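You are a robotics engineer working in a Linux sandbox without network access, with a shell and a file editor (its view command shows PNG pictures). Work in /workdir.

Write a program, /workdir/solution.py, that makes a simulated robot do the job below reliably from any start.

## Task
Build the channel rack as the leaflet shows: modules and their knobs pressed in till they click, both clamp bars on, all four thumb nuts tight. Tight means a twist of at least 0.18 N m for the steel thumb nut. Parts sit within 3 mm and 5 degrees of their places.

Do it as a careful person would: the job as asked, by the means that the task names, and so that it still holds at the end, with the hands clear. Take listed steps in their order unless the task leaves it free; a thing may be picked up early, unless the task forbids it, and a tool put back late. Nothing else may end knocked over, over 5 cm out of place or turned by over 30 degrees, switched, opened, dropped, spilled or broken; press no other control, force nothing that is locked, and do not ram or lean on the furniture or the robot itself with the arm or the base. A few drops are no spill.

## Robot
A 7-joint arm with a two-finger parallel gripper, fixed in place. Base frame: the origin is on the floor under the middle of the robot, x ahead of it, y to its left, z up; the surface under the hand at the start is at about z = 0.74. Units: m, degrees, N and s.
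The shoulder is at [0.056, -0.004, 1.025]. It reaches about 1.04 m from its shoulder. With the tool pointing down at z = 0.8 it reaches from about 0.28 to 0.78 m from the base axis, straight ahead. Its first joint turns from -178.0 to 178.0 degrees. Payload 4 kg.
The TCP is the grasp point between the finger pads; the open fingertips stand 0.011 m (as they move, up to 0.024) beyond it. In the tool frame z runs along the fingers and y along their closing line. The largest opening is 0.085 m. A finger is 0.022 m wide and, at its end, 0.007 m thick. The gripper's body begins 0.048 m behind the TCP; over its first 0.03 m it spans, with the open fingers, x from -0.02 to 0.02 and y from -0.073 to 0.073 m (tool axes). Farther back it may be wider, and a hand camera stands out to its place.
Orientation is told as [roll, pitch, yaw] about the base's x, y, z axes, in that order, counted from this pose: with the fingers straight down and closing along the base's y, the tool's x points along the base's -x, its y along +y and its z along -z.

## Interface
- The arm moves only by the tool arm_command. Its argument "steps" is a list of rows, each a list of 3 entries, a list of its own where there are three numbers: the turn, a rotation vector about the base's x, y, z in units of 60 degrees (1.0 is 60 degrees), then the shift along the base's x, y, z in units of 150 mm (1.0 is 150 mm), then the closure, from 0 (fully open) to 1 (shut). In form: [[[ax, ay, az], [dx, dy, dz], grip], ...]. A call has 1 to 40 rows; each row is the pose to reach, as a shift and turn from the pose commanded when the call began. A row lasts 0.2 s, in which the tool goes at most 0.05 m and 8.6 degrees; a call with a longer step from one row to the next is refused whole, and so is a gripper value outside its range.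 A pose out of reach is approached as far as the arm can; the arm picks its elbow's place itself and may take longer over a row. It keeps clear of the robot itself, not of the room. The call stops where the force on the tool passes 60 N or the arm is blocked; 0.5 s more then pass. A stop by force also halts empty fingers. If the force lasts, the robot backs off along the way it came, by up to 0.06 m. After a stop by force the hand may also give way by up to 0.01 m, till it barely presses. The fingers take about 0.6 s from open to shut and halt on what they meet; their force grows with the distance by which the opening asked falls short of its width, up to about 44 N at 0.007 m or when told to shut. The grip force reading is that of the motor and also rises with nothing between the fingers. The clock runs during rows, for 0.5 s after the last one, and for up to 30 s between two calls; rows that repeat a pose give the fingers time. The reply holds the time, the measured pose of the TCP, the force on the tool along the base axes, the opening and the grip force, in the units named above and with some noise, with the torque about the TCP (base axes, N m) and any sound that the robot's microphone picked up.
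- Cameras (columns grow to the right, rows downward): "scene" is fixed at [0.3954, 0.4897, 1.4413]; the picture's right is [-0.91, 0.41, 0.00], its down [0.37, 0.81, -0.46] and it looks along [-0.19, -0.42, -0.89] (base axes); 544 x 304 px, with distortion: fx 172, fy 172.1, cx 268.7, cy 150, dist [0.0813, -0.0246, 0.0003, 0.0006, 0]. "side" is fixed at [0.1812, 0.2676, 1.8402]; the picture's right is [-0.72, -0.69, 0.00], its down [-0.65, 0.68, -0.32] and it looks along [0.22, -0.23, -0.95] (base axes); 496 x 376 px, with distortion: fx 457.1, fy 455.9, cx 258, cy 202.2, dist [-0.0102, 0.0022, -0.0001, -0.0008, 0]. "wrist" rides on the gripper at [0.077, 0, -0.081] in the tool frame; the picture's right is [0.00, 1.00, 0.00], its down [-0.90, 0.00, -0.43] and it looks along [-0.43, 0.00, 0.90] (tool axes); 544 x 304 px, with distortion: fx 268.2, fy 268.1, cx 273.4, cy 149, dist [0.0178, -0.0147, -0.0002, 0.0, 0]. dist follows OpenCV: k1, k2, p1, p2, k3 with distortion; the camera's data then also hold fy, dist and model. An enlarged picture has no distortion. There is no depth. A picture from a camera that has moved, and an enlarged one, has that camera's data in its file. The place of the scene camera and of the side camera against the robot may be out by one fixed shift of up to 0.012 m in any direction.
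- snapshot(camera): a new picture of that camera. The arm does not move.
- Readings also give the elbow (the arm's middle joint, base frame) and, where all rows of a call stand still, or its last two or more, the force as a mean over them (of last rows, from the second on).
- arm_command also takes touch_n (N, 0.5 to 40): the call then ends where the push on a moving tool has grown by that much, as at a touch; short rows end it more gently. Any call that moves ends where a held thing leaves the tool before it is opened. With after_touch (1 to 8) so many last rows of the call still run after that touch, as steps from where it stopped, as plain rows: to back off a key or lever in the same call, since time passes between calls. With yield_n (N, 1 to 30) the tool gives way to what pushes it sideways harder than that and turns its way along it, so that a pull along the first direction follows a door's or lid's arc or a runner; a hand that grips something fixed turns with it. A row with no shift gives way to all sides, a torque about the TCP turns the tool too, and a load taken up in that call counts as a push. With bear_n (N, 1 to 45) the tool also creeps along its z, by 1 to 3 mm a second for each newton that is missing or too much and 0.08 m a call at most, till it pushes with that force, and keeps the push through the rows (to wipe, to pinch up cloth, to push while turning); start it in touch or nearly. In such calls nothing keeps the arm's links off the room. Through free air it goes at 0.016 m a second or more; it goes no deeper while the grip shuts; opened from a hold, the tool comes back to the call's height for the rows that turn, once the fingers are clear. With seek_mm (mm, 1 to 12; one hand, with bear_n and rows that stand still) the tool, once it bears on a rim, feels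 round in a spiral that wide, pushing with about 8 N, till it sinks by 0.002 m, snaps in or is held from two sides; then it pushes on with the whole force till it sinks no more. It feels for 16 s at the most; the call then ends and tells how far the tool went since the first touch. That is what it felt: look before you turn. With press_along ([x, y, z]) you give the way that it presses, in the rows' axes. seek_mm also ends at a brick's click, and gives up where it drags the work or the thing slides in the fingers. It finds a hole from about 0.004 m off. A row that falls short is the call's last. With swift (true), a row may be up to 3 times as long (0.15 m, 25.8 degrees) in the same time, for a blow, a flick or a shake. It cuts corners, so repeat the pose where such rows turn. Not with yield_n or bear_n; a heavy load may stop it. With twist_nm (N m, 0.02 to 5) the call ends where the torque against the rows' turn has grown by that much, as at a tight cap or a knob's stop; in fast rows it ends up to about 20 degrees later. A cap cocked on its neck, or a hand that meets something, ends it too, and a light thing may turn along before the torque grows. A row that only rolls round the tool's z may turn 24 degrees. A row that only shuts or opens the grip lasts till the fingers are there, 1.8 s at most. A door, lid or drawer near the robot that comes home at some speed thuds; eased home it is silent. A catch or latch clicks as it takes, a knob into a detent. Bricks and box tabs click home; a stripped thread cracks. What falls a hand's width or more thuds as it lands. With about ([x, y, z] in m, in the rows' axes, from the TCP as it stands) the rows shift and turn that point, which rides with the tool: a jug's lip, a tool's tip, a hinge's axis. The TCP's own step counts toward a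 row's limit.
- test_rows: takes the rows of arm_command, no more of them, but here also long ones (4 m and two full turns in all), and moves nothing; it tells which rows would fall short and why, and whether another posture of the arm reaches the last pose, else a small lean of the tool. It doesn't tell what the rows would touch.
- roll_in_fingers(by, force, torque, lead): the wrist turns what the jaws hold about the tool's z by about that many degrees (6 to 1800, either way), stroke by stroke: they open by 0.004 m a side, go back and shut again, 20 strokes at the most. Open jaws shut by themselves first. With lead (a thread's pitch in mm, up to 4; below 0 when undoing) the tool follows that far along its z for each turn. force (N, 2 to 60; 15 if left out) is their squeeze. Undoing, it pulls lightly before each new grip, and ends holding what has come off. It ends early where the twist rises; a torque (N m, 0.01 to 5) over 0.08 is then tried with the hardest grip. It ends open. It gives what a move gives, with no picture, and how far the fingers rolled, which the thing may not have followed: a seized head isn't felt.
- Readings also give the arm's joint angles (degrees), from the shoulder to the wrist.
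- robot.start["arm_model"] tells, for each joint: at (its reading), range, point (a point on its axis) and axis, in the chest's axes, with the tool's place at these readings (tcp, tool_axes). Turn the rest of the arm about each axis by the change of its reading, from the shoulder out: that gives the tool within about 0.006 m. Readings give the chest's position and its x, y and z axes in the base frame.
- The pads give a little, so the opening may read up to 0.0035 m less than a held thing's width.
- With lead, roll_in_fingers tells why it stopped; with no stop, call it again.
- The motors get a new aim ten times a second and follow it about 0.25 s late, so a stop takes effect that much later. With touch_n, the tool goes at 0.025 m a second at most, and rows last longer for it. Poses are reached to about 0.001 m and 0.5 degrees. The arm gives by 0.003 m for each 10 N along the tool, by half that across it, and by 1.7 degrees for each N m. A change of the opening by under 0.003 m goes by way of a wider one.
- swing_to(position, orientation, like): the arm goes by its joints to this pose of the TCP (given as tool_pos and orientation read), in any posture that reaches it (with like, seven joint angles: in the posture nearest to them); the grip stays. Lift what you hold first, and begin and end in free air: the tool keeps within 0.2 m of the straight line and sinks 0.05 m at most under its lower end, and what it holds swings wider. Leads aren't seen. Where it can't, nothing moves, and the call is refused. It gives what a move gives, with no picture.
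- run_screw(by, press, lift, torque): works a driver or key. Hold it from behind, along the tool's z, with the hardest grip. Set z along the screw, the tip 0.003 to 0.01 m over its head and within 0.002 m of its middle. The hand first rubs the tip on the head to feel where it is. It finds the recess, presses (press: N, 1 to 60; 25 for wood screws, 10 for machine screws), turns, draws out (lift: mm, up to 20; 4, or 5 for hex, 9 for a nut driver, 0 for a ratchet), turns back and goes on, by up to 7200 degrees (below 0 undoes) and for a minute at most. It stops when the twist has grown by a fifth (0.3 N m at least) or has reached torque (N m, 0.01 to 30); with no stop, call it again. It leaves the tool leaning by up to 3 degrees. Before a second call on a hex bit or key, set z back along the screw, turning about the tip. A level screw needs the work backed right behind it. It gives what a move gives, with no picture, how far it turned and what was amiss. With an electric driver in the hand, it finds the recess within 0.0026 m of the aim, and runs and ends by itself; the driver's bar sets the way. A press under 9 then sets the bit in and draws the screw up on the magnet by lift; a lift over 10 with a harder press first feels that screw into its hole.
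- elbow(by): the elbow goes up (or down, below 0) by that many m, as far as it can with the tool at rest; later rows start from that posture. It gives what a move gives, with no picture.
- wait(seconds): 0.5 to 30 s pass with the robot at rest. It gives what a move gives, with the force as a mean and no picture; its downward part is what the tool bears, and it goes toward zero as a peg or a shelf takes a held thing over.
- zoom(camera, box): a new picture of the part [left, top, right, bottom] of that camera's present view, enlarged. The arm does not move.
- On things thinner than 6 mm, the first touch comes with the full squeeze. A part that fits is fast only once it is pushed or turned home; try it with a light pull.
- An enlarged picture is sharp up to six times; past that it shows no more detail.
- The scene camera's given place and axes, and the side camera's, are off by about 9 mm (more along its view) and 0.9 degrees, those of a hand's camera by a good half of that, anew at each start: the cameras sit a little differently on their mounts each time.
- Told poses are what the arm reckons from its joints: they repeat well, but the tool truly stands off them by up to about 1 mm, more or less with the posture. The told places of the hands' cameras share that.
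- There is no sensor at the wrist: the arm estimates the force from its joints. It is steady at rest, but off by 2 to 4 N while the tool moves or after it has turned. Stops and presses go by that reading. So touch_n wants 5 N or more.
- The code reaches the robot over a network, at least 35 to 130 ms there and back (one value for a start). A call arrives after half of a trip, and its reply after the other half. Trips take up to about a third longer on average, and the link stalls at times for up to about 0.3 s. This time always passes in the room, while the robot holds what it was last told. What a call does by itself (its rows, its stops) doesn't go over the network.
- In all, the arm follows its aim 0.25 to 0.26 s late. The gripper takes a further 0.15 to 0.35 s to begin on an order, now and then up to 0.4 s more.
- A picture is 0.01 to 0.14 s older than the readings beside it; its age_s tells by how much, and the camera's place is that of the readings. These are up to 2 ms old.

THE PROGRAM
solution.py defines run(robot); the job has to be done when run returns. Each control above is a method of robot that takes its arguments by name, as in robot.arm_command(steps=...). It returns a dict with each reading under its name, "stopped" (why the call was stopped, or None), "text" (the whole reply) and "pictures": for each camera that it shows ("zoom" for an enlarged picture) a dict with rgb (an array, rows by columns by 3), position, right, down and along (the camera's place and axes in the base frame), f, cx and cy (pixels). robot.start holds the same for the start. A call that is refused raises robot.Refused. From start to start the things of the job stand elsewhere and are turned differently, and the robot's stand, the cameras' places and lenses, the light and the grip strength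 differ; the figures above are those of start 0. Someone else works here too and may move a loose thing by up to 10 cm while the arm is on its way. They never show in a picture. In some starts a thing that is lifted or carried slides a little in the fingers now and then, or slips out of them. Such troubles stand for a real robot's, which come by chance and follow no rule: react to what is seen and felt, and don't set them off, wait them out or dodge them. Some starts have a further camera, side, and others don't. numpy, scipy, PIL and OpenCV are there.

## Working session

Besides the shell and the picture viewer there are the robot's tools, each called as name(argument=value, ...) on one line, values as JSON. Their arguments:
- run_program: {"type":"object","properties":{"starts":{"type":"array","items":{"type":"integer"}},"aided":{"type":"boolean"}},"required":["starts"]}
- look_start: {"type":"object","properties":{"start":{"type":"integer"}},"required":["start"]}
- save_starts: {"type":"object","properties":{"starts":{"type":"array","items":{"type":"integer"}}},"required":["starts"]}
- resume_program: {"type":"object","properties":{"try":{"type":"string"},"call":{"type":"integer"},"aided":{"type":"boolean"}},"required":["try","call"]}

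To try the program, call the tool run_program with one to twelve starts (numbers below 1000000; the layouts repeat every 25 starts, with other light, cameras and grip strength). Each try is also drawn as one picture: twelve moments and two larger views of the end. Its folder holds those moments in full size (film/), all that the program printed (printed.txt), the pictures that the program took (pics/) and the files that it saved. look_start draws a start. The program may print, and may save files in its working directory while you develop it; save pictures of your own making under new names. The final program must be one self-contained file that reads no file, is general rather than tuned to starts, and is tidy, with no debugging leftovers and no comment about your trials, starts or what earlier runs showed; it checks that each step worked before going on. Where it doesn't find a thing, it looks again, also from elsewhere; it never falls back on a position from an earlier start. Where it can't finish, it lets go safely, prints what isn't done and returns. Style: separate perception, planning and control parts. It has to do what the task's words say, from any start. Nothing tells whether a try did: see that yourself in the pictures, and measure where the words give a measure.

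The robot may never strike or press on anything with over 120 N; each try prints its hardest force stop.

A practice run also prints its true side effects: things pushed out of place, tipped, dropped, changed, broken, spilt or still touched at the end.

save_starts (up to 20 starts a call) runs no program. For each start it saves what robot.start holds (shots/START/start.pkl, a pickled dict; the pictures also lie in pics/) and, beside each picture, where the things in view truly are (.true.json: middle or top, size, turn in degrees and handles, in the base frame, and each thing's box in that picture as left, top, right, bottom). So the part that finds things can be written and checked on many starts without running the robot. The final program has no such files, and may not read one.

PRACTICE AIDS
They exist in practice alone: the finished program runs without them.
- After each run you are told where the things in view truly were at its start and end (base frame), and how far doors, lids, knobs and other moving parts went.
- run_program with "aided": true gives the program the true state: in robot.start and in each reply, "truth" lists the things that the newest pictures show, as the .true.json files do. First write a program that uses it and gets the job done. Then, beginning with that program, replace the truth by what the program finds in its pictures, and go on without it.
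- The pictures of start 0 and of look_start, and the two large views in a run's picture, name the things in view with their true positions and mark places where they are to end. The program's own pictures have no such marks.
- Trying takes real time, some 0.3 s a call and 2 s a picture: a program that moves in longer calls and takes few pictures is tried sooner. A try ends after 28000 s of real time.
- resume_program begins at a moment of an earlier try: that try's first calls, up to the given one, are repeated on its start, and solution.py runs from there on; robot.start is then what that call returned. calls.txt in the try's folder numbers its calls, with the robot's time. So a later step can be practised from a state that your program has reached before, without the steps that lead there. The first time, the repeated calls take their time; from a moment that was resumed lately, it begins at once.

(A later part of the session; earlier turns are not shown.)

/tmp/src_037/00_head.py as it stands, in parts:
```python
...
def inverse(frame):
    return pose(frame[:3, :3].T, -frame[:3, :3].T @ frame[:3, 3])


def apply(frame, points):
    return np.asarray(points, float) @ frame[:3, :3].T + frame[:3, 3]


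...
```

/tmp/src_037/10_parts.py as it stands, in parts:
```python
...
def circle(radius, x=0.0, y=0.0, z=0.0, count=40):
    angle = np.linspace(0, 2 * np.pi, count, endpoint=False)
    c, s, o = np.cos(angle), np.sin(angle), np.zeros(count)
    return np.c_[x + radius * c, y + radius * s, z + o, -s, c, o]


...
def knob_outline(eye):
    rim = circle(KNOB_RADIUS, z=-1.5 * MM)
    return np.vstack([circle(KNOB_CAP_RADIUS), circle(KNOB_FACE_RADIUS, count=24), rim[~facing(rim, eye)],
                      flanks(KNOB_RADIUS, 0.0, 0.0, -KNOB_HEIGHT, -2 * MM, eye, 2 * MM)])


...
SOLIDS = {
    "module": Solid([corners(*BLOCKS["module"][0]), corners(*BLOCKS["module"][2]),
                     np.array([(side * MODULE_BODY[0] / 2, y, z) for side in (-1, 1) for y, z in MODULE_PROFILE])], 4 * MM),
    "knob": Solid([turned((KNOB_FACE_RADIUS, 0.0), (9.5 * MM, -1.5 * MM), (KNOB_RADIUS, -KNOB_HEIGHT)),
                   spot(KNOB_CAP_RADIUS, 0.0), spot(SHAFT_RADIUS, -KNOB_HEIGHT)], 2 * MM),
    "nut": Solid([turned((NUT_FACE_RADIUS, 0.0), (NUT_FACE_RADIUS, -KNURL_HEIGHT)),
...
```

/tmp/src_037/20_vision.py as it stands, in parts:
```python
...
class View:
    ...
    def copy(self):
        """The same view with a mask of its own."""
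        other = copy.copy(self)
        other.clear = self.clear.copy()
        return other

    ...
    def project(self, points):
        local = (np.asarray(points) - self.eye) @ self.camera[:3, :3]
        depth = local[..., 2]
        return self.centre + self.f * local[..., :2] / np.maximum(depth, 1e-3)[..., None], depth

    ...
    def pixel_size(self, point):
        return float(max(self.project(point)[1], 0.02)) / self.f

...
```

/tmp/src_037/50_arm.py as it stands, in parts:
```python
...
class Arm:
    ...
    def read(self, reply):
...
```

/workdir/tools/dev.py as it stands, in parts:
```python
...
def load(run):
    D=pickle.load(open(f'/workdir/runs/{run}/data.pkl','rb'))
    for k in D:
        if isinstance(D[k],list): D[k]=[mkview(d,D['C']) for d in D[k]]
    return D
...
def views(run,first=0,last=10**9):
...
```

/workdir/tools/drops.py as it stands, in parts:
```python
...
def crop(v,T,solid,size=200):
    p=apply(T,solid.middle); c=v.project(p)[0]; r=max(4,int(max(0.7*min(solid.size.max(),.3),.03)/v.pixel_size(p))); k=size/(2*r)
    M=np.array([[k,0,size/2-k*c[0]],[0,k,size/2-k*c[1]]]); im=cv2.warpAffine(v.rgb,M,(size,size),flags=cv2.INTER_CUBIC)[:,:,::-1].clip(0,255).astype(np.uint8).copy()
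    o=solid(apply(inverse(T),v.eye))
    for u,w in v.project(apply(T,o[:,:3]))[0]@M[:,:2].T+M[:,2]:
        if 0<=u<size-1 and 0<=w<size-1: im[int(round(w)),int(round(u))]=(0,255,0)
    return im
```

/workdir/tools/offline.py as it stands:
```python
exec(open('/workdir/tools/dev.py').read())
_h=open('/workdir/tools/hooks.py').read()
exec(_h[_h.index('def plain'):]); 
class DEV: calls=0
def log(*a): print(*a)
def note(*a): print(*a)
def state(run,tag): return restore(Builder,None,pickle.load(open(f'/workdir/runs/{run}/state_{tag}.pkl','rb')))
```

```bash
cd /workdir && grep -n "red knob" -A1 runs/037_start131/log.txt | sed -e 's/  */ /g' | cut -c1-200 | head -24; cat src/20_vision.py | sed -n 1,290p
```

```text
74:[197 377s] close look red knob d [-0.33 0.6 -0.03 -0. -0. 0. ] sup 0.54 seen 1.00
75:[197 377s] TROUBLE red knob it is not where it was seen
76-[208 402s] found knob 1 of 1
--
78:[221 449s] close look red knob d [ 0.24 -0.13 -0.04 0. -0. -0. ] sup 0.51 seen 1.00
79:[221 449s] TROUBLE red knob it is not where it was seen
80-[232 478s] found knob 1 of 1
--
82:[245 523s] close look red knob d [-0.29 0.07 -0.04 -0. 0. -0. ] sup 0.49 seen 1.00
83:[245 523s] TROUBLE red knob it is not where it was seen
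84-[256 552s] found knob 1 of 1
--
86:[269 598s] close look red knob d [ 0.39 -0.41 -0.04 0. -0. -0. ] sup 0.53 seen 1.00
87:[269 598s] TROUBLE red knob it is not where it was seen
88-[280 627s] found knob 1 of 1
--
90:[293 674s] close look red knob d [ 0.38 -0.43 -0.04 0. -0. -0. ] sup 0.50 seen 1.00
91:[293 674s] TROUBLE red knob it is not where it was seen
92-[304 703s] found knob 1 of 1
--
94:[316 748s] close look red knob d [ 0.19 -0.55 -0.04 0. -0. -0. ] sup 0.51 seen 1.00
95:[316 748s] TROUBLE red knob it is not where it was seen
96-[327 775s] found knob 1 of 1
--
# ======================================================================================
# Perception
# ======================================================================================


class View:
    """One undistorted picture of the hand camera, with the hand's pose when it was taken."""

    def __init__(self, picture, opening, correction=None):
        axes = np.c_[picture["right"], picture["down"], picture["along"]]
        self.told = pose(Rotation.from_matrix(axes).as_matrix(), picture["position"])
        self.tool = self.told @ inverse(CAMERA_MOUNT)
        self.rgb = np.ascontiguousarray(picture["rgb"], np.float32)
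        self.f, self.centre = float(picture["f"]), np.array([picture["cx"], picture["cy"]], float)
        self.opening = opening
        self.calibrate(correction)

    def calibrate(self, correction):
        """Applies the camera's true seat on its mount and masks the fingers."""
        self.camera = self.told if correction is None else self.told @ correction
        self.eye = self.camera[:3, 3]
        self.clear = np.ones(self.rgb.shape[:2], np.uint8)
        margin = 9 * MM if correction is None else 1.2 * MM
        for low, high in finger_blocks(self.opening):
            self.cover(self.tool, low - margin, high + margin)

    def copy(self):
        """The same view with a mask of its own."""
        other = copy.copy(self)
        other.clear = self.clear.copy()
        return other

    def cover(self, frame, low, high):
        """Masks what a box hides."""
        self.cover_hull(apply(frame, corners(low, high)))

    def cover_hull(self, points):
        pixels, depth = self.project(points)
        if depth.min() > 0.005:
            cv2.fillConvexPoly(self.clear, cv2.convexHull(np.clip(pixels, -2e4, 2e4).astype(np.int32)), 0)

    def project(self, points):
        local = (np.asarray(points) - self.eye) @ self.camera[:3, :3]
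        depth = local[..., 2]
        return self.centre + self.f * local[..., :2] / np.maximum(depth, 1e-3)[..., None], depth

    def sample(self, pixels, image=None):
        """Colours at the given pixels (rows by columns by 2) and whether they are in clear view."""
        grid = np.clip(pixels, -1e4, 1e4).astype(np.float32)
        colours = cv2.remap(self.rgb if image is None else image, grid, None, cv2.INTER_LINEAR,
                            borderMode=cv2.BORDER_REPLICATE)
        return colours, cv2.remap(self.clear, grid, None, cv2.INTER_NEAREST) > 0

    def colours(self, frame, points):
        """Colours of those points of a frame that are in clear view."""
        colours, clear = self.sample(self.project(apply(frame, points))[0][None])
        return colours[clear]

    def pixel_size(self, point):
        return float(max(self.project(point)[1], 0.02)) / self.f

    def rectify(self, frame, half_x, half_y, cell):
        """The picture laid onto the frame's xy plane; rows run along y and the middle is its origin."""
        xs = np.arange(-round(half_x / cell), round(half_x / cell) + 1) * cell
        ys = np.arange(-round(half_y / cell), round(half_y / cell) + 1) * cell
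        plane = frame[:3, 3] + xs[None, :, None] * frame[:3, 0] + ys[:, None, None] * frame[:3, 1]
        blur = 0.45 * cell / self.pixel_size(frame[:3, 3])
        image = cv2.GaussianBlur(self.rgb, (0, 0), blur) if blur > 0.5 else self.rgb
        pixels, depth = self.project(plane)
        colours, clear = self.sample(pixels, image)
        return colours, clear & (depth > 0.02)


def edge_field(image, clear):
    """Per cell, the edge's direction as a doubled-angle vector whose length saturates at 1."""
    smooth = cv2.GaussianBlur(image, (0, 0), 0.7)
    gx, gy = cv2.Sobel(smooth, cv2.CV_32F, 1, 0) / 8, cv2.Sobel(smooth, cv2.CV_32F, 0, 1) / 8
    xx, yy, xy = (gx * gx).sum(axis=2), (gy * gy).sum(axis=2), (gx * gy).sum(axis=2)
    inner = cv2.erode(clear.astype(np.uint8), np.ones((3, 3), np.uint8)) > 0
    grain = np.median((xx + yy)[inner]) if inner.any() else 0.0
    weight = inner / (xx + yy + np.clip(12.0 * grain, 16.0, 150.0))
    return np.dstack([(xx - yy) * weight, 2 * xy * weight]).astype(np.float32)


def match_scores(edges, outline, eye, cell):
    """How well the outline, shifted to each cell, lies on edges of its own direction (-1 to 1)."""
    def flatten(points):
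        return eye[:2] + (points[:, :2] - eye[:2]) * (eye[2] / (eye[2] - points[:, 2]))[:, None]

    spots = flatten(outline[:, :3])
    along = flatten(outline[:, :3] + 1e-4 * outline[:, 3:]) - spots
    doubled = 2 * np.arctan2(along[:, 1], along[:, 0]) + np.pi
    reach = np.ceil(np.abs(spots).max(axis=0) / cell).astype(int) + 1
    kernel = np.zeros((2 * reach[1] + 2, 2 * reach[0] + 2, 2), np.float32)
    place = spots / cell + reach
    base = np.floor(place).astype(int)
    for offset in itertools.product((0, 1), repeat=2):
        share = np.prod(1 - np.abs(place - base - offset), axis=1) / len(spots)
        np.add.at(kernel, (base[:, 1] + offset[1], base[:, 0] + offset[0]),
                  share[:, None] * np.c_[np.cos(doubled), np.sin(doubled)])
    return sum(cv2.filter2D(edges[..., k], -1, kernel[..., k], anchor=tuple(int(r) for r in reach),
                            borderType=cv2.BORDER_CONSTANT) for k in (0, 1))


def search(views, shape, guess, radius, yaws=(0.0,), cell=None, count=1, spacing=20 * MM):
    """The best places of a shape in the guess's plane, as (score, pose), best first."""
    eye = apply(inverse(guess), views[0].eye)
    radius = np.broadcast_to(radius, 2)
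    outlines = []
    for yaw in yaws:
        spin = turn("z", yaw)
        outline = shape(apply(inverse(spin), eye))
        outlines.append(np.c_[apply(spin, outline[:, :3]), apply(spin, outline[:, 3:])])
    half = np.abs(np.vstack(outlines)[:, :2]).max(axis=0) + 6 * MM + radius
    cell = cell or max(0.9 * views[0].pixel_size(guess[:3, 3]), half.max() / 220, 0.3 * MM)
    planes = [view.rectify(guess, half[0], half[1], cell) for view in views]
    edges = sum(edge_field(*plane) for plane in planes)
    edges /= np.maximum(np.sum([clear for _, clear in planes], axis=0), 1)[..., None]
    best, best_yaw = np.full(edges.shape[:2], -1.0, np.float32), np.zeros(edges.shape[:2], np.float32)
    for yaw, outline in zip(yaws, outlines):
        scores = match_scores(edges, outline, eye, cell)
        best_yaw[scores > best] = yaw
        best = np.maximum(best, scores)
    ys, xs = (np.indices(best.shape) - np.array(best.shape)[:, None, None] // 2) * cell
    best[(np.abs(xs) > radius[0] + cell / 2) | (np.abs(ys) > radius[1] + cell / 2)] = -1.0
    found = []
    for _ in range(count):
        at = np.unravel_index(np.argmax(best), best.shape)
        found.append((float(best[at]), guess @ upright((xs[at], ys[at], 0.0), float(best_yaw[at]))))
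        best[np.hypot(xs - xs[at], ys - ys[at]) < spacing] = -1.0
    return found


@dataclass
class Fit:
    """A fitted pose, the share of the visible outline that lies on edges, and the pictures' information."""
    pose: np.ndarray
    support: float
    seen: float
    information: np.ndarray


def edge_offsets(view, outline, frame, reach):
    """For each visible outline point: the offset to the nearest edge, its weight and its Jacobian."""
    points = apply(frame, outline[:, :3])
    pixels, depth = view.project(points)
    along = view.project(points + 1e-4 * outline[:, 3:] @ frame[:3, :3].T)[0] - pixels
    along = unit(along)
    normal = np.c_[-along[:, 1], along[:, 0]]
    size = np.maximum(depth, 0.02) / view.f
    span = max(3, int(np.ceil(reach / np.median(size)))) + 3
    steps = np.arange(-span, span + 1.0)
    grid = pixels[:, None] + steps[None, :, None] * normal[:, None]
    strips = [view.sample(grid + side * along[:, None]) for side in (-1.5, 0.0, 1.5)]
    visible = strips[1][1][:, span - 3:span + 4].all(axis=1) & (depth > 0.02)
    slope = cv2.filter2D(sum(strip for strip, _ in strips) / 3, -1, np.array([[-1, -2.5, 0, 2.5, 1]], np.float32) / 9,
                         borderType=cv2.BORDER_REPLICATE)
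    strength = np.linalg.norm(slope, axis=2) * strips[1][1]
    left, middle, right = strength[:, :-2], strength[:, 1:-1], strength[:, 2:]
    peak = (middle >= left) & (middle > right) & (middle > 3.0)
    where = steps[1:-1] + 0.5 * (left - right) / np.minimum(left - 2 * middle + right, -1e-6)
    width = np.maximum(reach / size, 1.2)[:, None]
    merit = peak * np.sqrt(middle) * np.exp(-0.5 * np.minimum((where / width) ** 2, 50.0)) * (np.abs(where) < 2 * width)
    rows, chosen = np.arange(len(points)), merit.argmax(axis=1)
    contrast = middle[rows, chosen]
    weight = (merit[rows, chosen] > 0) * contrast / (contrast + 8.0)

    slant = np.sum(normal * (pixels - view.centre), axis=1) / view.f
    push = (np.c_[normal, -slant] @ view.camera[:3, :3].T @ frame[:3, :3]) / size[:, None]
    jacobian = np.c_[push, np.cross(outline[:, :3], push)]
    offset = np.where(weight > 0, where[rows, chosen], 0.0)
    return offset[visible], weight[visible], jacobian[visible], size[visible]


def fit_pose(views, shape, start, spread, prior=None, reaches=(1.5 * MM, 0.8 * MM, 0.5 * MM, 0.35 * MM)):
    """Refines a pose on the edges in the pictures.

    `spread` tells how far it may differ from `prior`: x, y, z in mm and three turns in degrees.
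    """
    prior = start if prior is None else prior
    stiffness = np.diag(1 / np.r_[np.array(spread[:3]) * MM, np.radians(spread[3:])] ** 2)
    frame, support, seen, information = start, 0.0, 0.0, np.zeros((6, 6))
    for reach in reaches:
        outlines = [shape(apply(inverse(frame), view.eye)) for view in views]
        parts = [edge_offsets(view, outline, frame, reach) for view, outline in zip(views, outlines)]
        offset, weight, jacobian, size = (np.concatenate(column) for column in zip(*parts))
        if len(offset) < 8:
            return Fit(frame, 0.0, 0.0, np.zeros((6, 6)))
        scale = np.maximum(0.5 * reach / size, 0.5)
        noise = np.maximum(0.4 * MM / size, 1.0)
        drift, step = to_twist(inverse(prior) @ frame), np.zeros(6)
        for _ in range(5):
            trust = weight / (1 + ((offset - jacobian @ step) / scale) ** 2) / noise ** 2
            information = jacobian.T @ (jacobian * trust[:, None])
            step = np.linalg.solve(information + stiffness, jacobian.T @ (trust * offset) - stiffness @ drift)
        frame = frame @ from_twist(step)
        support = float(np.mean((weight > 0) & (np.abs(offset - jacobian @ step) < np.maximum(noise, reach / size))))
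        seen = len(offset) / max(len(outline) for outline in outlines)
    return Fit(frame, support, seen, information)


def calibrate_hand_camera(views, fits):
    """The camera's seat on its mount and the rack's pose, from fits of the rack in several views."""
    slack = np.diag(np.r_[[0.4 * MM] * 3, [0.0015] * 3] ** 2)
    seen = [inverse(view.camera) @ fit.pose for view, fit in zip(views, fits)]
    whiteners = [np.linalg.cholesky(np.linalg.inv(4 * np.linalg.inv(fit.information) + slack)).T for fit in fits]
    first = upright(fits[0].pose[:3, 3], yaw_of(fits[0].pose))

    def unpack(x):
        return from_twist(x[:6] * 1e-3), first @ from_twist(np.r_[x[6:9], 0.0, 0.0, x[9]] * 1e-3)

    def misfit(x):
        correction, rack = unpack(x)
        return np.concatenate([whiten @ to_twist(inverse(view.told @ correction @ local) @ rack)
                               for view, local, whiten in zip(views, seen, whiteners)] + [x[:3] / 6.0, x[3:6] / 12.0])

    solution = least_squares(misfit, np.zeros(10), loss="soft_l1", f_scale=2.0)
    return *unpack(solution.x), float(np.sqrt(np.mean(solution.fun ** 2)))


# ---- Finding the parts ---------------------------------------------------------------


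@dataclass(eq=False)
class Thing:
    """A part as last seen: its kind, pose, mean colour, how well it matched and the name of its colour.

    A fallen part does not stand as loose parts of its kind do.
    """
    kind: str
    pose: np.ndarray
    rgb: np.ndarray
    quality: float
    colour: str = ""
    fallen: bool = False

    def __str__(self):
        return f"{self.colour} {self.kind}".strip()


def ground_point(view, height, pixel):
    ray = view.camera[:3, :3] @ np.r_[(np.array(pixel) - view.centre) / view.f, 1.0]
    return view.eye + ray * (height - view.eye[2]) / min(ray[2], -0.3)


def field_of_view(view, height):
    """The middle (as a level pose) and half sizes of what the view shows at the given height."""
    rows, columns = view.clear.shape
    middle = upright(ground_point(view, height, (columns / 2, rows / 2)), yaw_of(view.camera))
    ends = apply(inverse(middle), [ground_point(view, height, p) for p in corners((0, 0), (columns, rows))])
    low, high = np.clip(ends.min(axis=0), -0.4, 0.4), np.clip(ends.max(axis=0), -0.4, 0.4)
    return middle @ shift(*(low + high) / 2), (high - low)[:2] / 2


def showing(views, frame, points, share=0.7):
    """The views that show most of the given points."""
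    return [view for view in views if len(view.colours(frame, points)) >= share * len(points)]


def chroma(rgb):
    return (np.max(rgb, axis=-1) - np.min(rgb, axis=-1)) / (np.max(rgb, axis=-1) + 10.0)


def hue(rgb):
    return float(cv2.cvtColor(np.array([[rgb]], np.float32), cv2.COLOR_RGB2HSV)[0, 0, 0])


def paint(views, frame, points):
    """The colour at the points in the view with the least glare, and how evenly they are coloured."""
    samples = [view.colours(frame, points) for view in views]
    samples = [sample for sample in samples if len(sample) > len(points) / 3]
    if not samples:
        return np.zeros(3), 0.0
    middles = [np.median(sample, axis=0) for sample in samples]
    even = [np.mean(np.linalg.norm(sample - middle, axis=1) < 18 + 0.16 * np.linalg.norm(middle))
            for sample, middle in zip(samples, middles)]
    return max(middles, key=chroma), float(np.median(even))


def distinct(candidates, spacing):
    """The best of (score, pose) pairs that lie at least `spacing` apart."""
    kept = []
    for score, frame in sorted(candidates, key=lambda candidate: -candidate[0]):
        if all(apart(frame, other) > spacing for _, other in kept):
            kept.append((score, frame))
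    return kept


def ring(radius, count=20):
    return circle(radius, count=count)[:, :3]
```

```bash
cd /workdir && sed -n 140,361p src/10_parts.py && sed -n 290,496p src/20_vision.py
```

```text
def facing(outline, eye, centre=(0.0, 0.0)):
    """The rows of a closed level outline whose outer side is turned to the eye."""
    normal = np.c_[outline[:, 4], -outline[:, 3]]
    normal *= np.sign(np.sum(normal * (outline[:, :2] - centre), axis=1))[:, None]
    return np.sum(normal * (eye[:2] - outline[:, :2]), axis=1) > 0


def flanks(radius, x, y, low, high, eye, step=1 * MM):
    """The two sides of an upright cylinder as the eye sees them."""
    toward = eye[:2] - (x, y)
    if np.linalg.norm(toward) < 0.2 * abs(eye[2] - high):
        return np.zeros((0, 6))
    side = radius * unit(np.array([-toward[1], toward[0]]))
    return np.vstack([line((x + s * side[0], y + s * side[1], low), (x + s * side[0], y + s * side[1], high), step)
                      for s in (-1, 1)])


def hidden(points, eye, low, high):
    """Which points a box hides from the eye."""
    ray = eye - points
    ray = np.where(np.abs(ray) < 1e-9, 1e-9, ray)
    a, b = (np.array(low) - points) / ray, (np.array(high) - points) / ray
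    enter, leave = np.minimum(a, b).max(axis=1), np.maximum(a, b).min(axis=1)
    return (enter < leave) & (leave > 1e-3) & (enter < 1.0)


def plate_outline(eye):
    return rectangle(*PLATE[:2])


def module_outline(eye):
    top, bottom = rectangle(*PLATE[:2]), rectangle(*PLATE[:2], z=-PLATE[2])
    edges = np.vstack([top, bottom[facing(bottom, eye)]])
    low, high = np.array([-7 * MM, HANDLE_Y - 13 * MM, 0.0]), np.array([7 * MM, HANDLE_Y + 13 * MM, HANDLE[2] + MM])
    return edges[~hidden(edges[:, :3], eye, low, high)]


def handle_outline(eye):
    return rectangle(*(HANDLE[:2] - 0.6 * MM), y=HANDLE_Y, z=HANDLE[2] - 0.3 * MM, step=1 * MM)


def whole_module_outline(eye):
    return np.vstack([module_outline(eye), handle_outline(eye)])


def dial_outline(eye):
    dots = [circle(DOT_RADIUS, DIAL_RADIUS * np.sin(angle), DIAL_Y + DIAL_RADIUS * np.cos(angle), count=8)
            for angle in np.radians(np.linspace(-135.0, 135.0, 11))]
    return np.vstack(dots)


def lamp_outline(eye):
    return circle(LAMP_RADIUS, y=LAMP_Y, count=48)


def joined(*shapes):
    return lambda eye: np.vstack([shape(eye) for shape in shapes])


def placed(shape, frame):
    """The outline of a shape that stands at `frame`."""
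    def outline(eye):
        rows = shape(apply(inverse(frame), eye))
        return np.c_[apply(frame, rows[:, :3]), rows[:, 3:] @ frame[:3, :3].T]
    return outline


def knob_face_outline(eye):
    return np.vstack([circle(KNOB_CAP_RADIUS), circle(9.4 * MM)])


def nut_face_outline(eye):
    return np.vstack([circle(NUT_HOLE_RADIUS), circle(NUT_FACE_RADIUS)])


def knob_outline(eye):
    rim = circle(KNOB_RADIUS, z=-1.5 * MM)
    return np.vstack([circle(KNOB_CAP_RADIUS), circle(KNOB_FACE_RADIUS, count=24), rim[~facing(rim, eye)],
                      flanks(KNOB_RADIUS, 0.0, 0.0, -KNOB_HEIGHT, -2 * MM, eye, 2 * MM)])


def nut_outline(eye):
    return np.vstack([circle(NUT_HOLE_RADIUS, count=32), circle(NUT_FACE_RADIUS, count=48),
                      flanks(NUT_RADIUS, 0.0, 0.0, -KNURL_HEIGHT, 0.0, eye, 2 * MM)])


def bar_outline(eye):
    ends = [line((s * BAR[0] / 2, -6.5 * MM, 0), (s * BAR[0] / 2, 6.5 * MM, 0), 1 * MM) for s in (-1, 1)]
    holes = [circle(BAR_HOLE_RADIUS, x=s * STUD_AT[0], count=28) for s in (-1, 1)]
    return np.vstack([rectangle(*BAR[:2], step=4 * MM)] + ends + holes)


def tray_outline(eye):
    return np.vstack([rectangle(*(TRAY[:2] - inset), step=4 * MM, trim=12 * MM) for inset in (0.0, 2 * TRAY_WALL)])


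def leaflet_outline(eye):
    return rectangle(*LEAFLET, y=LEAFLET[1] / 2, step=4 * MM)


def rack_outline(filled=(), knobs=(), bars=()):
    """Outline of the rack with modules and knobs in the given slots and bars on the given sides (-1 is the front)."""
    case = [rectangle(*RACK[:2], step=3 * MM)]
    case += [rectangle(*SLOT, x=slot_x(i), step=3 * MM) for i in range(7) if i not in filled]
    case += [circle(COLLAR_RADIUS, sx * STUD_AT[0], sy * STUD_AT[1], COLLAR_HEIGHT, 24)
             for sx in (-1, 1) for sy in (-1, 1) if sy not in bars]
    case += [rectangle(*PLATE[:2], x=slot_x(i), z=PLATE[2], step=6 * MM) for i in filled]
    case += [circle(radius, slot_x(i), SHAFT_Y, FITTED_HEIGHT["knob"], 16)
             for i in knobs for radius in (KNOB_CAP_RADIUS, KNOB_FACE_RADIUS)]
    edges = np.vstack(case)
    covers = [((-BAR[0] / 2, s * STUD_AT[1] - BAR[1] / 2, 0.0), (BAR[0] / 2, s * STUD_AT[1] + BAR[1] / 2, 14 * MM))
              for s in bars]
    covers += [centred((17 * MM, 17 * MM, KNOB_HEIGHT), slot_x(i), SHAFT_Y, FITTED_HEIGHT["knob"] - MM) for i in knobs]

    def outline(eye):
        seen = np.ones(len(edges), bool)
        for low, high in covers:
            seen &= ~hidden(edges[:, :3], eye, low, high)
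        return edges[seen]
    return outline


class Solid:
    """A part as a few convex pieces. Called with an eye, it gives the outline from that side, whichever it is."""

    SKETCH_ROWS, SKETCH_STEP = 40, 10.0

    def __init__(self, pieces, step, knurled=False):
        self.hulls = [ConvexHull(piece) for piece in pieces]
        self.vertices = np.vstack(pieces)[ConvexHull(np.vstack(pieces)).vertices]
        self.middle = (self.vertices.min(axis=0) + self.vertices.max(axis=0)) / 2
        self.size = np.ptp(self.vertices, axis=0)
        inside = fill([(self.middle - self.size / 2 + 3 * MM, self.middle + self.size / 2 - 3 * MM)], self.size / 5)
        depths = [(inside @ hull.equations[:, :3].T + hull.equations[:, 3]).max(axis=1) for hull in self.hulls]
        self.core = inside[np.min(depths, axis=0) < -2 * MM][::3] - self.middle
        edges, normals, weights = [], [], []
        for hull in self.hulls:
            for (face, corner), other in np.ndenumerate(hull.neighbors):
                pair = hull.equations[[face, other], :3]
                if face < other and pair[0] @ pair[1] < 0.9999:
                    a, b = hull.points[np.delete(hull.simplices[face], corner)]
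                    edges.append(line(a, b, step, least=1))
                    normals += [pair] * len(edges[-1])
                    weights += [np.linalg.norm(b - a) ** 0.6 / len(edges[-1])] * len(edges[-1])
        self.edges, self.normals, self.weights = np.vstack(edges), np.array(normals), np.array(weights)
        self.sharp = np.sum(self.normals[:, 0] * self.normals[:, 1], axis=1) < 0.8
        self.ribs = knurled & ~self.sharp & (np.linalg.norm(self.edges[:, :2], axis=1) > 0.45 * self.size[0])

    def __call__(self, eye):
        return self.edges[self.visible(eye, self.sharp)]

    def visible(self, eye, creases):
        """The rows of the silhouette, and those of the given creases that are turned to the eye."""
        lit = np.sum(self.normals * (eye - self.edges[:, :3])[:, None], axis=2) > 0
        rows = np.flatnonzero(np.where(creases, lit.any(axis=1), lit[:, 0] != lit[:, 1]))
        return rows[~self.hides(self.edges[rows, :3], eye)]

    def hides(self, points, eye):
        out = np.zeros(len(points), bool)
        for hull in self.hulls:
            normals, offsets = hull.equations[:, :3].T, hull.equations[:, 3] + 0.1 * MM
            rate = (eye - points) @ normals
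            rate[np.abs(rate) < 1e-9] = 1e-9
            crossing = -(points @ normals + offsets) / rate
            out |= np.where(rate < 0, crossing, 0.0).max(axis=1) < np.where(rate < 0, 1.0, crossing).min(axis=1)
        return out

    def sketch(self, toward):
        """A few outline points, their directions, and points just inside and just outside the silhouette.

        Short edges get more than their share of the points, since they tell more.
        """
        def spread(weights):
            return np.searchsorted(np.cumsum(weights) / weights.sum(), (np.arange(self.SKETCH_ROWS) + 0.5) / self.SKETCH_ROWS)

        eye = self.middle + 0.4 * toward
        visible = self.visible(eye, self.sharp | self.ribs)
        points, along = np.hsplit(self.edges[visible], 2)
        across = np.cross(along, unit(eye - points))
        lengths, across = self.weights[visible] * np.linalg.norm(across, axis=1), 0.08 * np.median(self.size) * unit(across)
        left, right = (self.hides(2 * probes - eye, eye) for probes in (points + across, points - across))
        rows, border = spread(lengths), spread(lengths * (left != right))
        points, inward = points - self.middle, np.where(left[:, None], across, -across)
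        return points[rows], along[rows], (points + inward)[border], (points - inward)[border]

    def sketches(self):
        return np.array([[self.sketch(apply(turn("z", azimuth) @ turn("y", polar), UP))
                          for azimuth in np.arange(-180.0, 181.0, self.SKETCH_STEP)]
                         for polar in np.arange(0.0, 181.0, self.SKETCH_STEP)], np.float32)

    def sketched(self, directions):
        """The nearest of the stored sketches for each of many directions."""
        x, y, z = directions.T
        angles = np.degrees([np.arctan2(np.hypot(x, y), z), np.arctan2(y, x) + np.pi])
        return self.sketches[tuple(np.round(angles / self.SKETCH_STEP).astype(int))]


def turned(*rings, x=0.0, y=0.0, count=24):
    """The corners of a round piece with the given (radius, height) rings."""
    return np.vstack([circle(radius, x, y, z, count)[:, :3] for radius, z in rings])


def spot(radius, z, x=0.0):
    """A round mark or hole on a level face."""
    return turned((radius, z - 0.2 * MM), (radius, z + 0.2 * MM), x=x, count=12)


MODULE_PROFILE = ((-MODULE_BODY[1] / 2, -PLATE[2]), (MODULE_BODY[1] / 2, -PLATE[2]), (-MODULE_BODY[1] / 2, -MODULE_HEIGHT),
                  (MODULE_BODY[1] / 2, MODULE_CHAMFER - MODULE_HEIGHT), (MODULE_BODY[1] / 2 - MODULE_CHAMFER, -MODULE_HEIGHT))
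SOLIDS = {
    "module": Solid([corners(*BLOCKS["module"][0]), corners(*BLOCKS["module"][2]),
                     np.array([(side * MODULE_BODY[0] / 2, y, z) for side in (-1, 1) for y, z in MODULE_PROFILE])], 4 * MM),
    "knob": Solid([turned((KNOB_FACE_RADIUS, 0.0), (9.5 * MM, -1.5 * MM), (KNOB_RADIUS, -KNOB_HEIGHT)),
                   spot(KNOB_CAP_RADIUS, 0.0), spot(SHAFT_RADIUS, -KNOB_HEIGHT)], 2 * MM),
    "nut": Solid([turned((NUT_FACE_RADIUS, 0.0), (NUT_FACE_RADIUS, -KNURL_HEIGHT)),
                  turned((BOSS_RADIUS, -KNURL_HEIGHT), (BOSS_RADIUS, -NUT_HEIGHT), count=16),
                  spot(NUT_HOLE_RADIUS, 0.0), spot(NUT_HOLE_RADIUS, -NUT_HEIGHT)], 2 * MM, knurled=True),
    "bar": Solid([corners(*BLOCKS["bar"][0])]
                 + [spot(BAR_HOLE_RADIUS, z, side * STUD_AT[0]) for side in (-1, 1) for z in (0.0, -BAR[2])], 5 * MM),
}
    return circle(radius, count=count)[:, :3]


PAINT_SPOTS = {
    "module": MM * np.array([(x, y, 0) for x in (-16, 16) for y in range(-60, 11, 10)]
                            + [(x, y, 0) for x in (-16, -8, 0, 8, 16) for y in (60, -12, -59)]),
    "knob": ring(7.2 * MM),
    "nut": np.vstack([ring(6 * MM), ring(10 * MM)]),
    "bar": MM * np.array([(x, y, 0) for x in range(-150, 151, 20) for y in (-4, 4)]),
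}


def check_module(views, score, frame):
    """The module at a candidate place, with its way round read from the handle, or None."""
    views = showing(views, frame, PAINT_SPOTS["module"], 0.6)
    if paint(views, frame, PAINT_SPOTS["module"])[1] < 0.5:
        return None
    frame = fit_pose(views, plate_outline, frame, (10, 10, 1, 1, 1, 5), reaches=(3 * MM, 2 * MM, MM)).pose
    rgb, even = paint(views, frame, PAINT_SPOTS["module"])
    if even < 0.75:
        return None
    ways = [frame, frame @ turn("z", 180.0)]
    handles = [max(search([view], handle_outline, way, 2.5 * MM, cell=0.8 * MM)[0][0] for view in views)
               for way in ways]
    fit = fit_pose(views, whole_module_outline, ways[int(np.argmax(handles))], (10, 10, 0.5, 0.5, 0.5, 5),
                   reaches=(1.5 * MM, MM))
    if max(handles) < 0.35 or abs(handles[0] - handles[1]) < 0.15 or fit.support < 0.6:
        return None
    return Thing("module", fit.pose, rgb, (score + even + fit.support + max(handles)) / 4)


def check_round(kind, views, score, frame):
    """The knob or nut at a candidate place, or None."""
    views = showing(views, frame, PAINT_SPOTS[kind], 0.8)
    if not views:
        return None
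    fit = fit_pose(views, knob_outline if kind == "knob" else nut_outline, frame, (5, 5, 1, 0.01, 0.01, 0.01),
                   reaches=(2 * MM, MM, MM))
    rgb, even = paint(views, fit.pose, PAINT_SPOTS[kind])
    if kind == "knob":
        plausible = score > 0.62 and fit.support > 0.55 and chroma(rgb) > 0.12
    else:
        plausible = score > 0.75 and fit.support > 0.4 and chroma(rgb) < 0.24
    return Thing(kind, fit.pose, rgb, (score + even + fit.support) / 3) if plausible and even > 0.7 else None


def find_things(kind, views, table):
    """The upright modules, knobs or nuts that the views show, best first."""
    shape, yaws, cell = {"module": (plate_outline, np.arange(0.0, 180.0, 4.0), 2 * MM),
                         "knob": (knob_face_outline, (0.0,), MM), "nut": (nut_face_outline, (0.0,), MM)}[kind]
    candidates = []
    for view in views:
        middle, radius = field_of_view(view, table + TRAY_FLOOR / 2 + HEIGHT[kind])
        candidates += search([view], shape, middle, radius, yaws, cell, count=8, spacing=15 * cell)
    things = [check_module(views, score, frame) if kind == "module" else check_round(kind, views, score, frame)
              for score, frame in distinct([c for c in candidates if c[0] > 0.5], 3 * MM)]
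    kept = []
    for thing in sorted(filter(None, things), key=lambda thing: -thing.quality):
        if all(apart(thing.pose, other.pose) > 17 * cell for other in kept):
            kept.append(thing)
    return kept


FINE = (1.2 * MM, 0.7 * MM, 0.45 * MM, 0.3 * MM)


def outline_of(thing):
    if thing.kind == "module":
        return joined(whole_module_outline, lamp_outline if thing.colour == "white" else dial_outline)
    return {"knob": knob_outline, "nut": nut_outline, "bar": bar_outline}[thing.kind]


def measure(shape, view, expected, radius, spread, turns=(0.0,)):
    """A fit of a shape that lies within `radius` of the expected pose."""
    _, start = search([view], shape, expected, radius, turns)[0]
    return fit_pose([view], shape, start, spread, reaches=FINE)


def likeliest_slide(view, shape, pads):
    """Where a shape that sat at `pads` fits the picture best after sliding and swinging between the fingers."""
    scale = min(1.0, view.pixel_size(pads[:3, 3]) / (0.55 * MM))
    edges = edge_field(cv2.resize(view.rgb, None, fx=scale, fy=scale, interpolation=cv2.INTER_AREA),
                       cv2.resize(view.clear, None, fx=scale, fy=scale, interpolation=cv2.INTER_NEAREST))
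    outline = shape(apply(inverse(pads), view.eye))
    offsets = MM * np.array([(x, 0.0, z) for x in np.arange(-9.0, 9.1, 0.75) for z in np.arange(-6.0, 14.1, 0.8)])
    best = (-np.inf, pads)
    for angle in np.arange(-21.0, 21.1, 1.5):
        swung = pads @ turn("y", angle)
        points = apply(swung, outline[:, :3])
        along = view.project(points + 1e-4 * outline[:, 3:] @ swung[:3, :3].T)[0] - view.project(points)[0]
        doubled = 2 * np.arctan2(along[:, 1], along[:, 0]) + np.pi
        pixels = (view.project(points + (offsets @ pads[:3, :3].T)[:, None])[0] + 0.5) * scale - 0.5
        met = cv2.remap(edges, np.clip(pixels, -1e4, 1e4).astype(np.float32), None, cv2.INTER_LINEAR)
        scores = np.mean(met[..., 0] * np.cos(doubled) + met[..., 1] * np.sin(doubled), axis=1)
        scores -= 0.5 * np.linalg.norm(offsets, axis=1) + abs(angle) / 1000
        if scores.max() > best[0]:
            best = (scores.max(), pads @ shift(*offsets[scores.argmax()]) @ turn("y", angle))
    return best[1]


def measure_in_fingers(view, thing, seat):
    """A fit of a held part that was last known to sit at `seat` in the tool frame.

    Of a bar only the long edges show, and they don't tell how it has slid.
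    """
    pads = view.tool @ shift(z=fingertip(view.opening) - 6 * MM)
    local = inverse(pads) @ view.tool @ seat
    shape = placed(outline_of(thing), local)
    swing = 1.5 if thing.kind in ("module", "bar") else 0.4
    _, start = search([view], outline_of(thing), view.tool @ seat, (0.0, 2 * MM) if thing.kind == "bar" else 2 * MM)[0]
    fit = fit_pose([view], shape, start @ inverse(local), (1, 1, 0.4, 0.3, swing, 0.5), reaches=FINE)
    if thing.kind != "bar":
        slid = fit_pose([view], shape, likeliest_slide(view, shape, pads), (1, 1, 1, 0.3, swing, 0.5), reaches=FINE)
        fit = slid if slid.support > fit.support + 0.08 else fit
    return replace(fit, pose=fit.pose @ local)


def find_bars(views, near, radius, yaws):
    """The bars that lie level near the given pose."""
    bars = []
    for score, frame in search(views, bar_outline, near, radius, yaws, 1.5 * MM, count=2, spacing=18 * MM):
        fit = fit_pose(views, bar_outline, frame, (10, 10, 3, 0.01, 0.5, 5), reaches=(2 * MM, 1.5 * MM, 1.2 * MM))
        rgb, _ = paint(views, fit.pose, PAINT_SPOTS["bar"])
        if score > 0.7 and fit.support > 0.7 and chroma(rgb) < 0.24:
            bars.append(Thing("bar", fit.pose, rgb, score))
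    return bars


def find_rack(view, outline, near):
    """The best fit of the rack in the view, with its front toward the side of `near`'s front."""
    found = search([view], outline, near, (0.35, 0.2), np.arange(-90.0, 90.0, 2.0), 2.5 * MM, count=3)
    return max((fit_pose([view], outline, frame, (20, 20, 10, 1.5, 1.5, 3), reaches=np.array([4, 3, 2, 1.5, 1]) * MM)
                for _, frame in found), key=lambda fit: fit.support)


def find_trays(views, rack):
    """The poses of the trays' rims, at most one on either side of the rack."""
    trays = []
    for side in (-1, 1):
        middle = rack @ shift(side * 0.34, 0.0, TRAY[2] - RACK[2])
        score, frame = search(views, tray_outline, middle, (0.11, 0.15), np.arange(-24.0, 24.1, 0.5), 1.5 * MM)[0]
        near = showing(views, frame, tray_outline(None)[:, :3], 0.15)
        if score > 0.27 and near:
            starts = [frame @ shift(x * MM, y * MM) for x, y in itertools.product((-6, -3, 0, 3, 6), repeat=2)]
            fits = [fit_pose(near, tray_outline, start, (2, 2, 0.5, 0.01, 0.01, 1), reaches=(1.5 * MM, MM)) for start in starts]
            trays.append(max(fits, key=lambda fit: fit.support).pose)
    return trays


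class Room:
    """For each spot of the table, how far round it the pictures show plain, empty surface."""

    HALF, CELL = (0.6, 0.3), 2 * MM

    def __init__(self, views, rack):
        self.frame = rack @ shift(z=TRAY_FLOOR - RACK[2])
        planes = [view.rectify(self.frame, *self.HALF, self.CELL) for view in views]
        seen = np.sum([clear for _, clear in planes], axis=0)
        edges = sum(np.linalg.norm(edge_field(*plane), axis=2) for plane in planes) / np.maximum(seen, 1)
        plain = (cv2.GaussianBlur(edges, (0, 0), 1.0) < 0.22) & (seen > 0)
        self.radius = cv2.distanceTransform(plain.astype(np.uint8), cv2.DIST_L2, 5) * self.CELL

    def at(self, points):
        cells = np.round((apply(inverse(self.frame), points)[:, :2] + self.HALF) / self.CELL).astype(int)
        return self.radius[cells[:, 1], cells[:, 0]]


def find_leaflet(view, rack):
    """The pose of the leaflet's foot, or None."""
    guesses = [rack @ upright((0.0, y, -RACK[2]), yaw) @ turn("x", LEAFLET_SLOPE)
               for y in np.arange(0.09, 0.26, 0.012) for yaw in np.arange(-12.0, 12.1, 3.0)]
    _, frame = max((search([view], leaflet_outline, guess, (0.13, 6 * MM), cell=3 * MM)[0] for guess in guesses),
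                   key=lambda found: found[0])
    fit = fit_pose([view], leaflet_outline, frame, (30, 3, 30, 1, 8, 1), reaches=(8 * MM, 5 * MM, 3 * MM, 2 * MM, MM))
    return fit.pose if fit.support > 0.7 else None


HUES = {"red": 5.0, "orange": 23.0, "yellow": 48.0, "green": 122.0, "blue": 221.0, "purple": 276.0}


def washed_out(rgb):
    """Whether a warm colour is so bright that its hue can't be trusted."""
    return rgb[0] > 248.0 and chroma(rgb) > 0.1 and 30.0 < hue(rgb) < 70.0


def colour_cost(rgb, name):
    if name == "white":
        return 400.0 * max(chroma(rgb) - 0.15, 0.0) + 0.5 * max(120.0 - np.max(rgb), 0.0)
    return abs(wrap(hue(rgb) - HUES[name])) + 400.0 * max(0.24 - chroma(rgb), 0.0)


def name_colours(things, names):
    """Gives each name to at most one of the things, and returns those that got one."""
    others = [name for name in LEAFLET_ORDER if name not in names]
    things = [thing for thing in things if min(colour_cost(thing.rgb, name) for name in names)
              < min([colour_cost(thing.rgb, name) + 12.0 for name in others] + [60.0])]
    if not things:
        return []
    costs = np.array([[min(colour_cost(thing.rgb, name), 60.0) ** 2 + 400.0 * (1.0 - thing.quality) for name in names]
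                      for thing in things])
    named = []
    for row, column in zip(*linear_sum_assignment(costs)):
        if colour_cost(things[row].rgb, names[column]) < 60.0:
            things[row].colour = names[column]
            named.append(things[row])
    return named
```

```bash
cd /workdir && cat tools/drops.py | head -30; cat tools/lib.py 2>/dev/null | head -60; ls tools; grep -h "close look" runs/03[27]*/log.txt | awk '{k=""; for(i=1;i<=NF;i++){ if($i=="d"){k=$(i-1)} if($i=="sup"){s=$(i+1)} } print k, s}' | sort | awk '{a[$1]=a[$1]" "$2} END{for(k in a){n=split(a[k],v," "); printf "%s n=%d:",k,n; for(i=1;i<=24;i++) printf " %s",v[i]; print " ... med",v[int(n/2)]}}'
```

```text
exec(open('/workdir/tools/offline.py').read())
import ast
def drops():
    out=[]
    for run in ('031_start100','031_start101','031_start103'):
        L=open(f'/workdir/runs/{run}/log.txt').read().split('\n')
        for i,l in enumerate(L):
            m=re.match(r'\[\d+ \d+s\] DROP (.*?) (\d+) (\d+) \[(.*?)\] (.*)',l)
            if m:
                name=m[1]; step=next(s for s in STEPS if str(s)==name); T=ast.literal_eval(m[5]); tag=L[i+1].split()[-1]
                out.append(dict(run=run,step=step,first=int(m[2]),last=int(m[3]),spot=np.array(m[4].split(),float)/1e3,truth=T[-1] if T else None,tag=tag))
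    return out
_V={}
def drop_views(d):
    if d['run'] not in _V: _V[d['run']]=views(d['run'])
    V=[v for v in _V[d['run']] if d['first']<v.call<=d['last']]
    for v in V: v.calibrate(inverse(v.told)@v.camera)
    return V
def real_drops():
    out=[]
    for run,name,a,b,spot,t in (('032_start113','front left nut',593,604,(-100.6,-591,876),None),('032_start118','front right nut',423,434,(709,-176,780),None),
        ('032_start115','back bar',279,290,(362,-446,871),dict(centre=[.293,-.351,.745])),('032_start114','red module',80,89,(475,156,920),None)):
        out.append(dict(run=run,step=next(s for s in STEPS if str(s)==name),first=a,last=b,spot=np.array(spot)/1e3,truth=t,tag='survey'))
    return out
def crop(v,T,solid,size=200):
    p=apply(T,solid.middle); c=v.project(p)[0]; r=max(4,int(max(0.7*min(solid.size.max(),.3),.03)/v.pixel_size(p))); k=size/(2*r)
    M=np.array([[k,0,size/2-k*c[0]],[0,k,size/2-k*c[1]]]); im=cv2.warpAffine(v.rgb,M,(size,size),flags=cv2.INTER_CUBIC)[:,:,::-1].clip(0,255).astype(np.uint8).copy()
    o=solid(apply(inverse(T),v.eye))
    for u,w in v.project(apply(T,o[:,:3]))[0]@M[:,:2].T+M[:,2]:
        if 0<=u<size-1 and 0<=w<size-1: im[int(round(w)),int(round(u))]=(0,255,0)
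ba.py
bench.py
dev.py
drive.py
drops.py
ed.py
exam.py
grid.py
hooks.py
lg.sh
lib0.py
mont.py
offline.py
ortho.py
ov.py
st.py
sum.sh
truth.py
nut n=90: 0.86 0.87 0.89 0.91 0.91 0.91 0.91 0.92 0.92 0.92 0.92 0.93 0.93 0.93 0.93 0.94 0.94 0.94 0.94 0.94 0.94 0.94 0.94 0.94 ... med 0.97
module n=182: 0.75 0.76 0.77 0.77 0.80 0.80 0.80 0.80 0.80 0.81 0.81 0.81 0.83 0.83 0.84 0.84 0.84 0.84 0.85 0.85 0.86 0.86 0.86 0.86 ... med 0.95
knob n=156: 0.49 0.49 0.50 0.51 0.51 0.51 0.51 0.51 0.53 0.54 0.59 0.60 0.62 0.63 0.64 0.64 0.64 0.64 0.65 0.65 0.65 0.65 0.66 0.66 ... med 0.73
bar n=53: 0.80 0.81 0.81 0.81 0.81 0.81 0.82 0.83 0.87 0.87 0.89 0.89 0.89 0.90 0.90 0.91 0.91 0.91 0.91 0.92 0.92 0.92 0.92 0.92 ... med 0.92
```

```bash
cd /workdir && cat tools/offline.py; cat > /tmp/k1.py <<'E'
exec(open('/workdir/tools/bench.py').read())
def fits(run):
    out=[]
    with open(f'/workdir/runs/{run}/fits.pkl','rb') as f:
        while True:
            try: out.append(pickle.load(f))
            except EOFError: return out
ims=[]
for run,calls in (('037_start131',(197,221)),('037_start129',(216,244)),('037_start133',None)):
    F=[f for f in fits(run) if f[1]=='close look' and f[2]=='knob' and (calls is None or f[0] in calls)][:2]
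    for f in F:
        v=views(run,f[0],f[0])[0]
        a=crop(v,f[3],SOLIDS['knob'],400)
        p=apply(f[3],SOLIDS['knob'].middle); c=v.project(p)[0]; r=int(.02/v.pixel_size(p)); k=400/(2*r)
        M=np.array([[k,0,200-k*c[0]],[0,k,200-k*c[1]]]); im=cv2.warpAffine(v.rgb,M,(400,400),flags=cv2.INTER_CUBIC)[:,:,::-1].clip(0,255).astype(np.uint8).copy()
        o=knob_outline(apply(inverse(f[3]),v.eye))
        for u,w in v.project(apply(f[3],o[:,:3]))[0]@M[:,:2].T+M[:,2]: cv2.circle(im,(int(round(u)),int(round(w))),1,(0,255,0),-1)
        ims.append(im); print(run,f[0],v.pixel_size(p)*1e3,apply(inverse(f[3]),v.eye)*1e3)
cv2.imwrite('view/a.png',np.vstack([np.hstack(ims[:3]),np.hstack(ims[3:6])]))
E
python3 /tmp/k1.py
```

```text
exec(open('/workdir/tools/dev.py').read())
_h=open('/workdir/tools/hooks.py').read()
exec(_h[_h.index('def plain'):]); 
class DEV: calls=0
def log(*a): print(*a)
def note(*a): print(*a)
def state(run,tag): return restore(Builder,None,pickle.load(open(f'/workdir/runs/{run}/state_{tag}.pkl','rb')))
037_start131 197 0.24110813284603705 [  0.83 -23.23 205.36]
037_start131 221 0.29220346052079105 [ 30.64  11.29 202.4 ]
037_start129 216 0.32379515210578097 [ 36.12  57.54 159.88]
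037_start129 244 0.3228275120058526 [ 35.38  58.5  160.59]
037_start133 187 0.31590274424268877 [ 32.25  65.77 169.69]
037_start133 202 0.32002247516068105 [ 35.39  79.15 158.  ]
```

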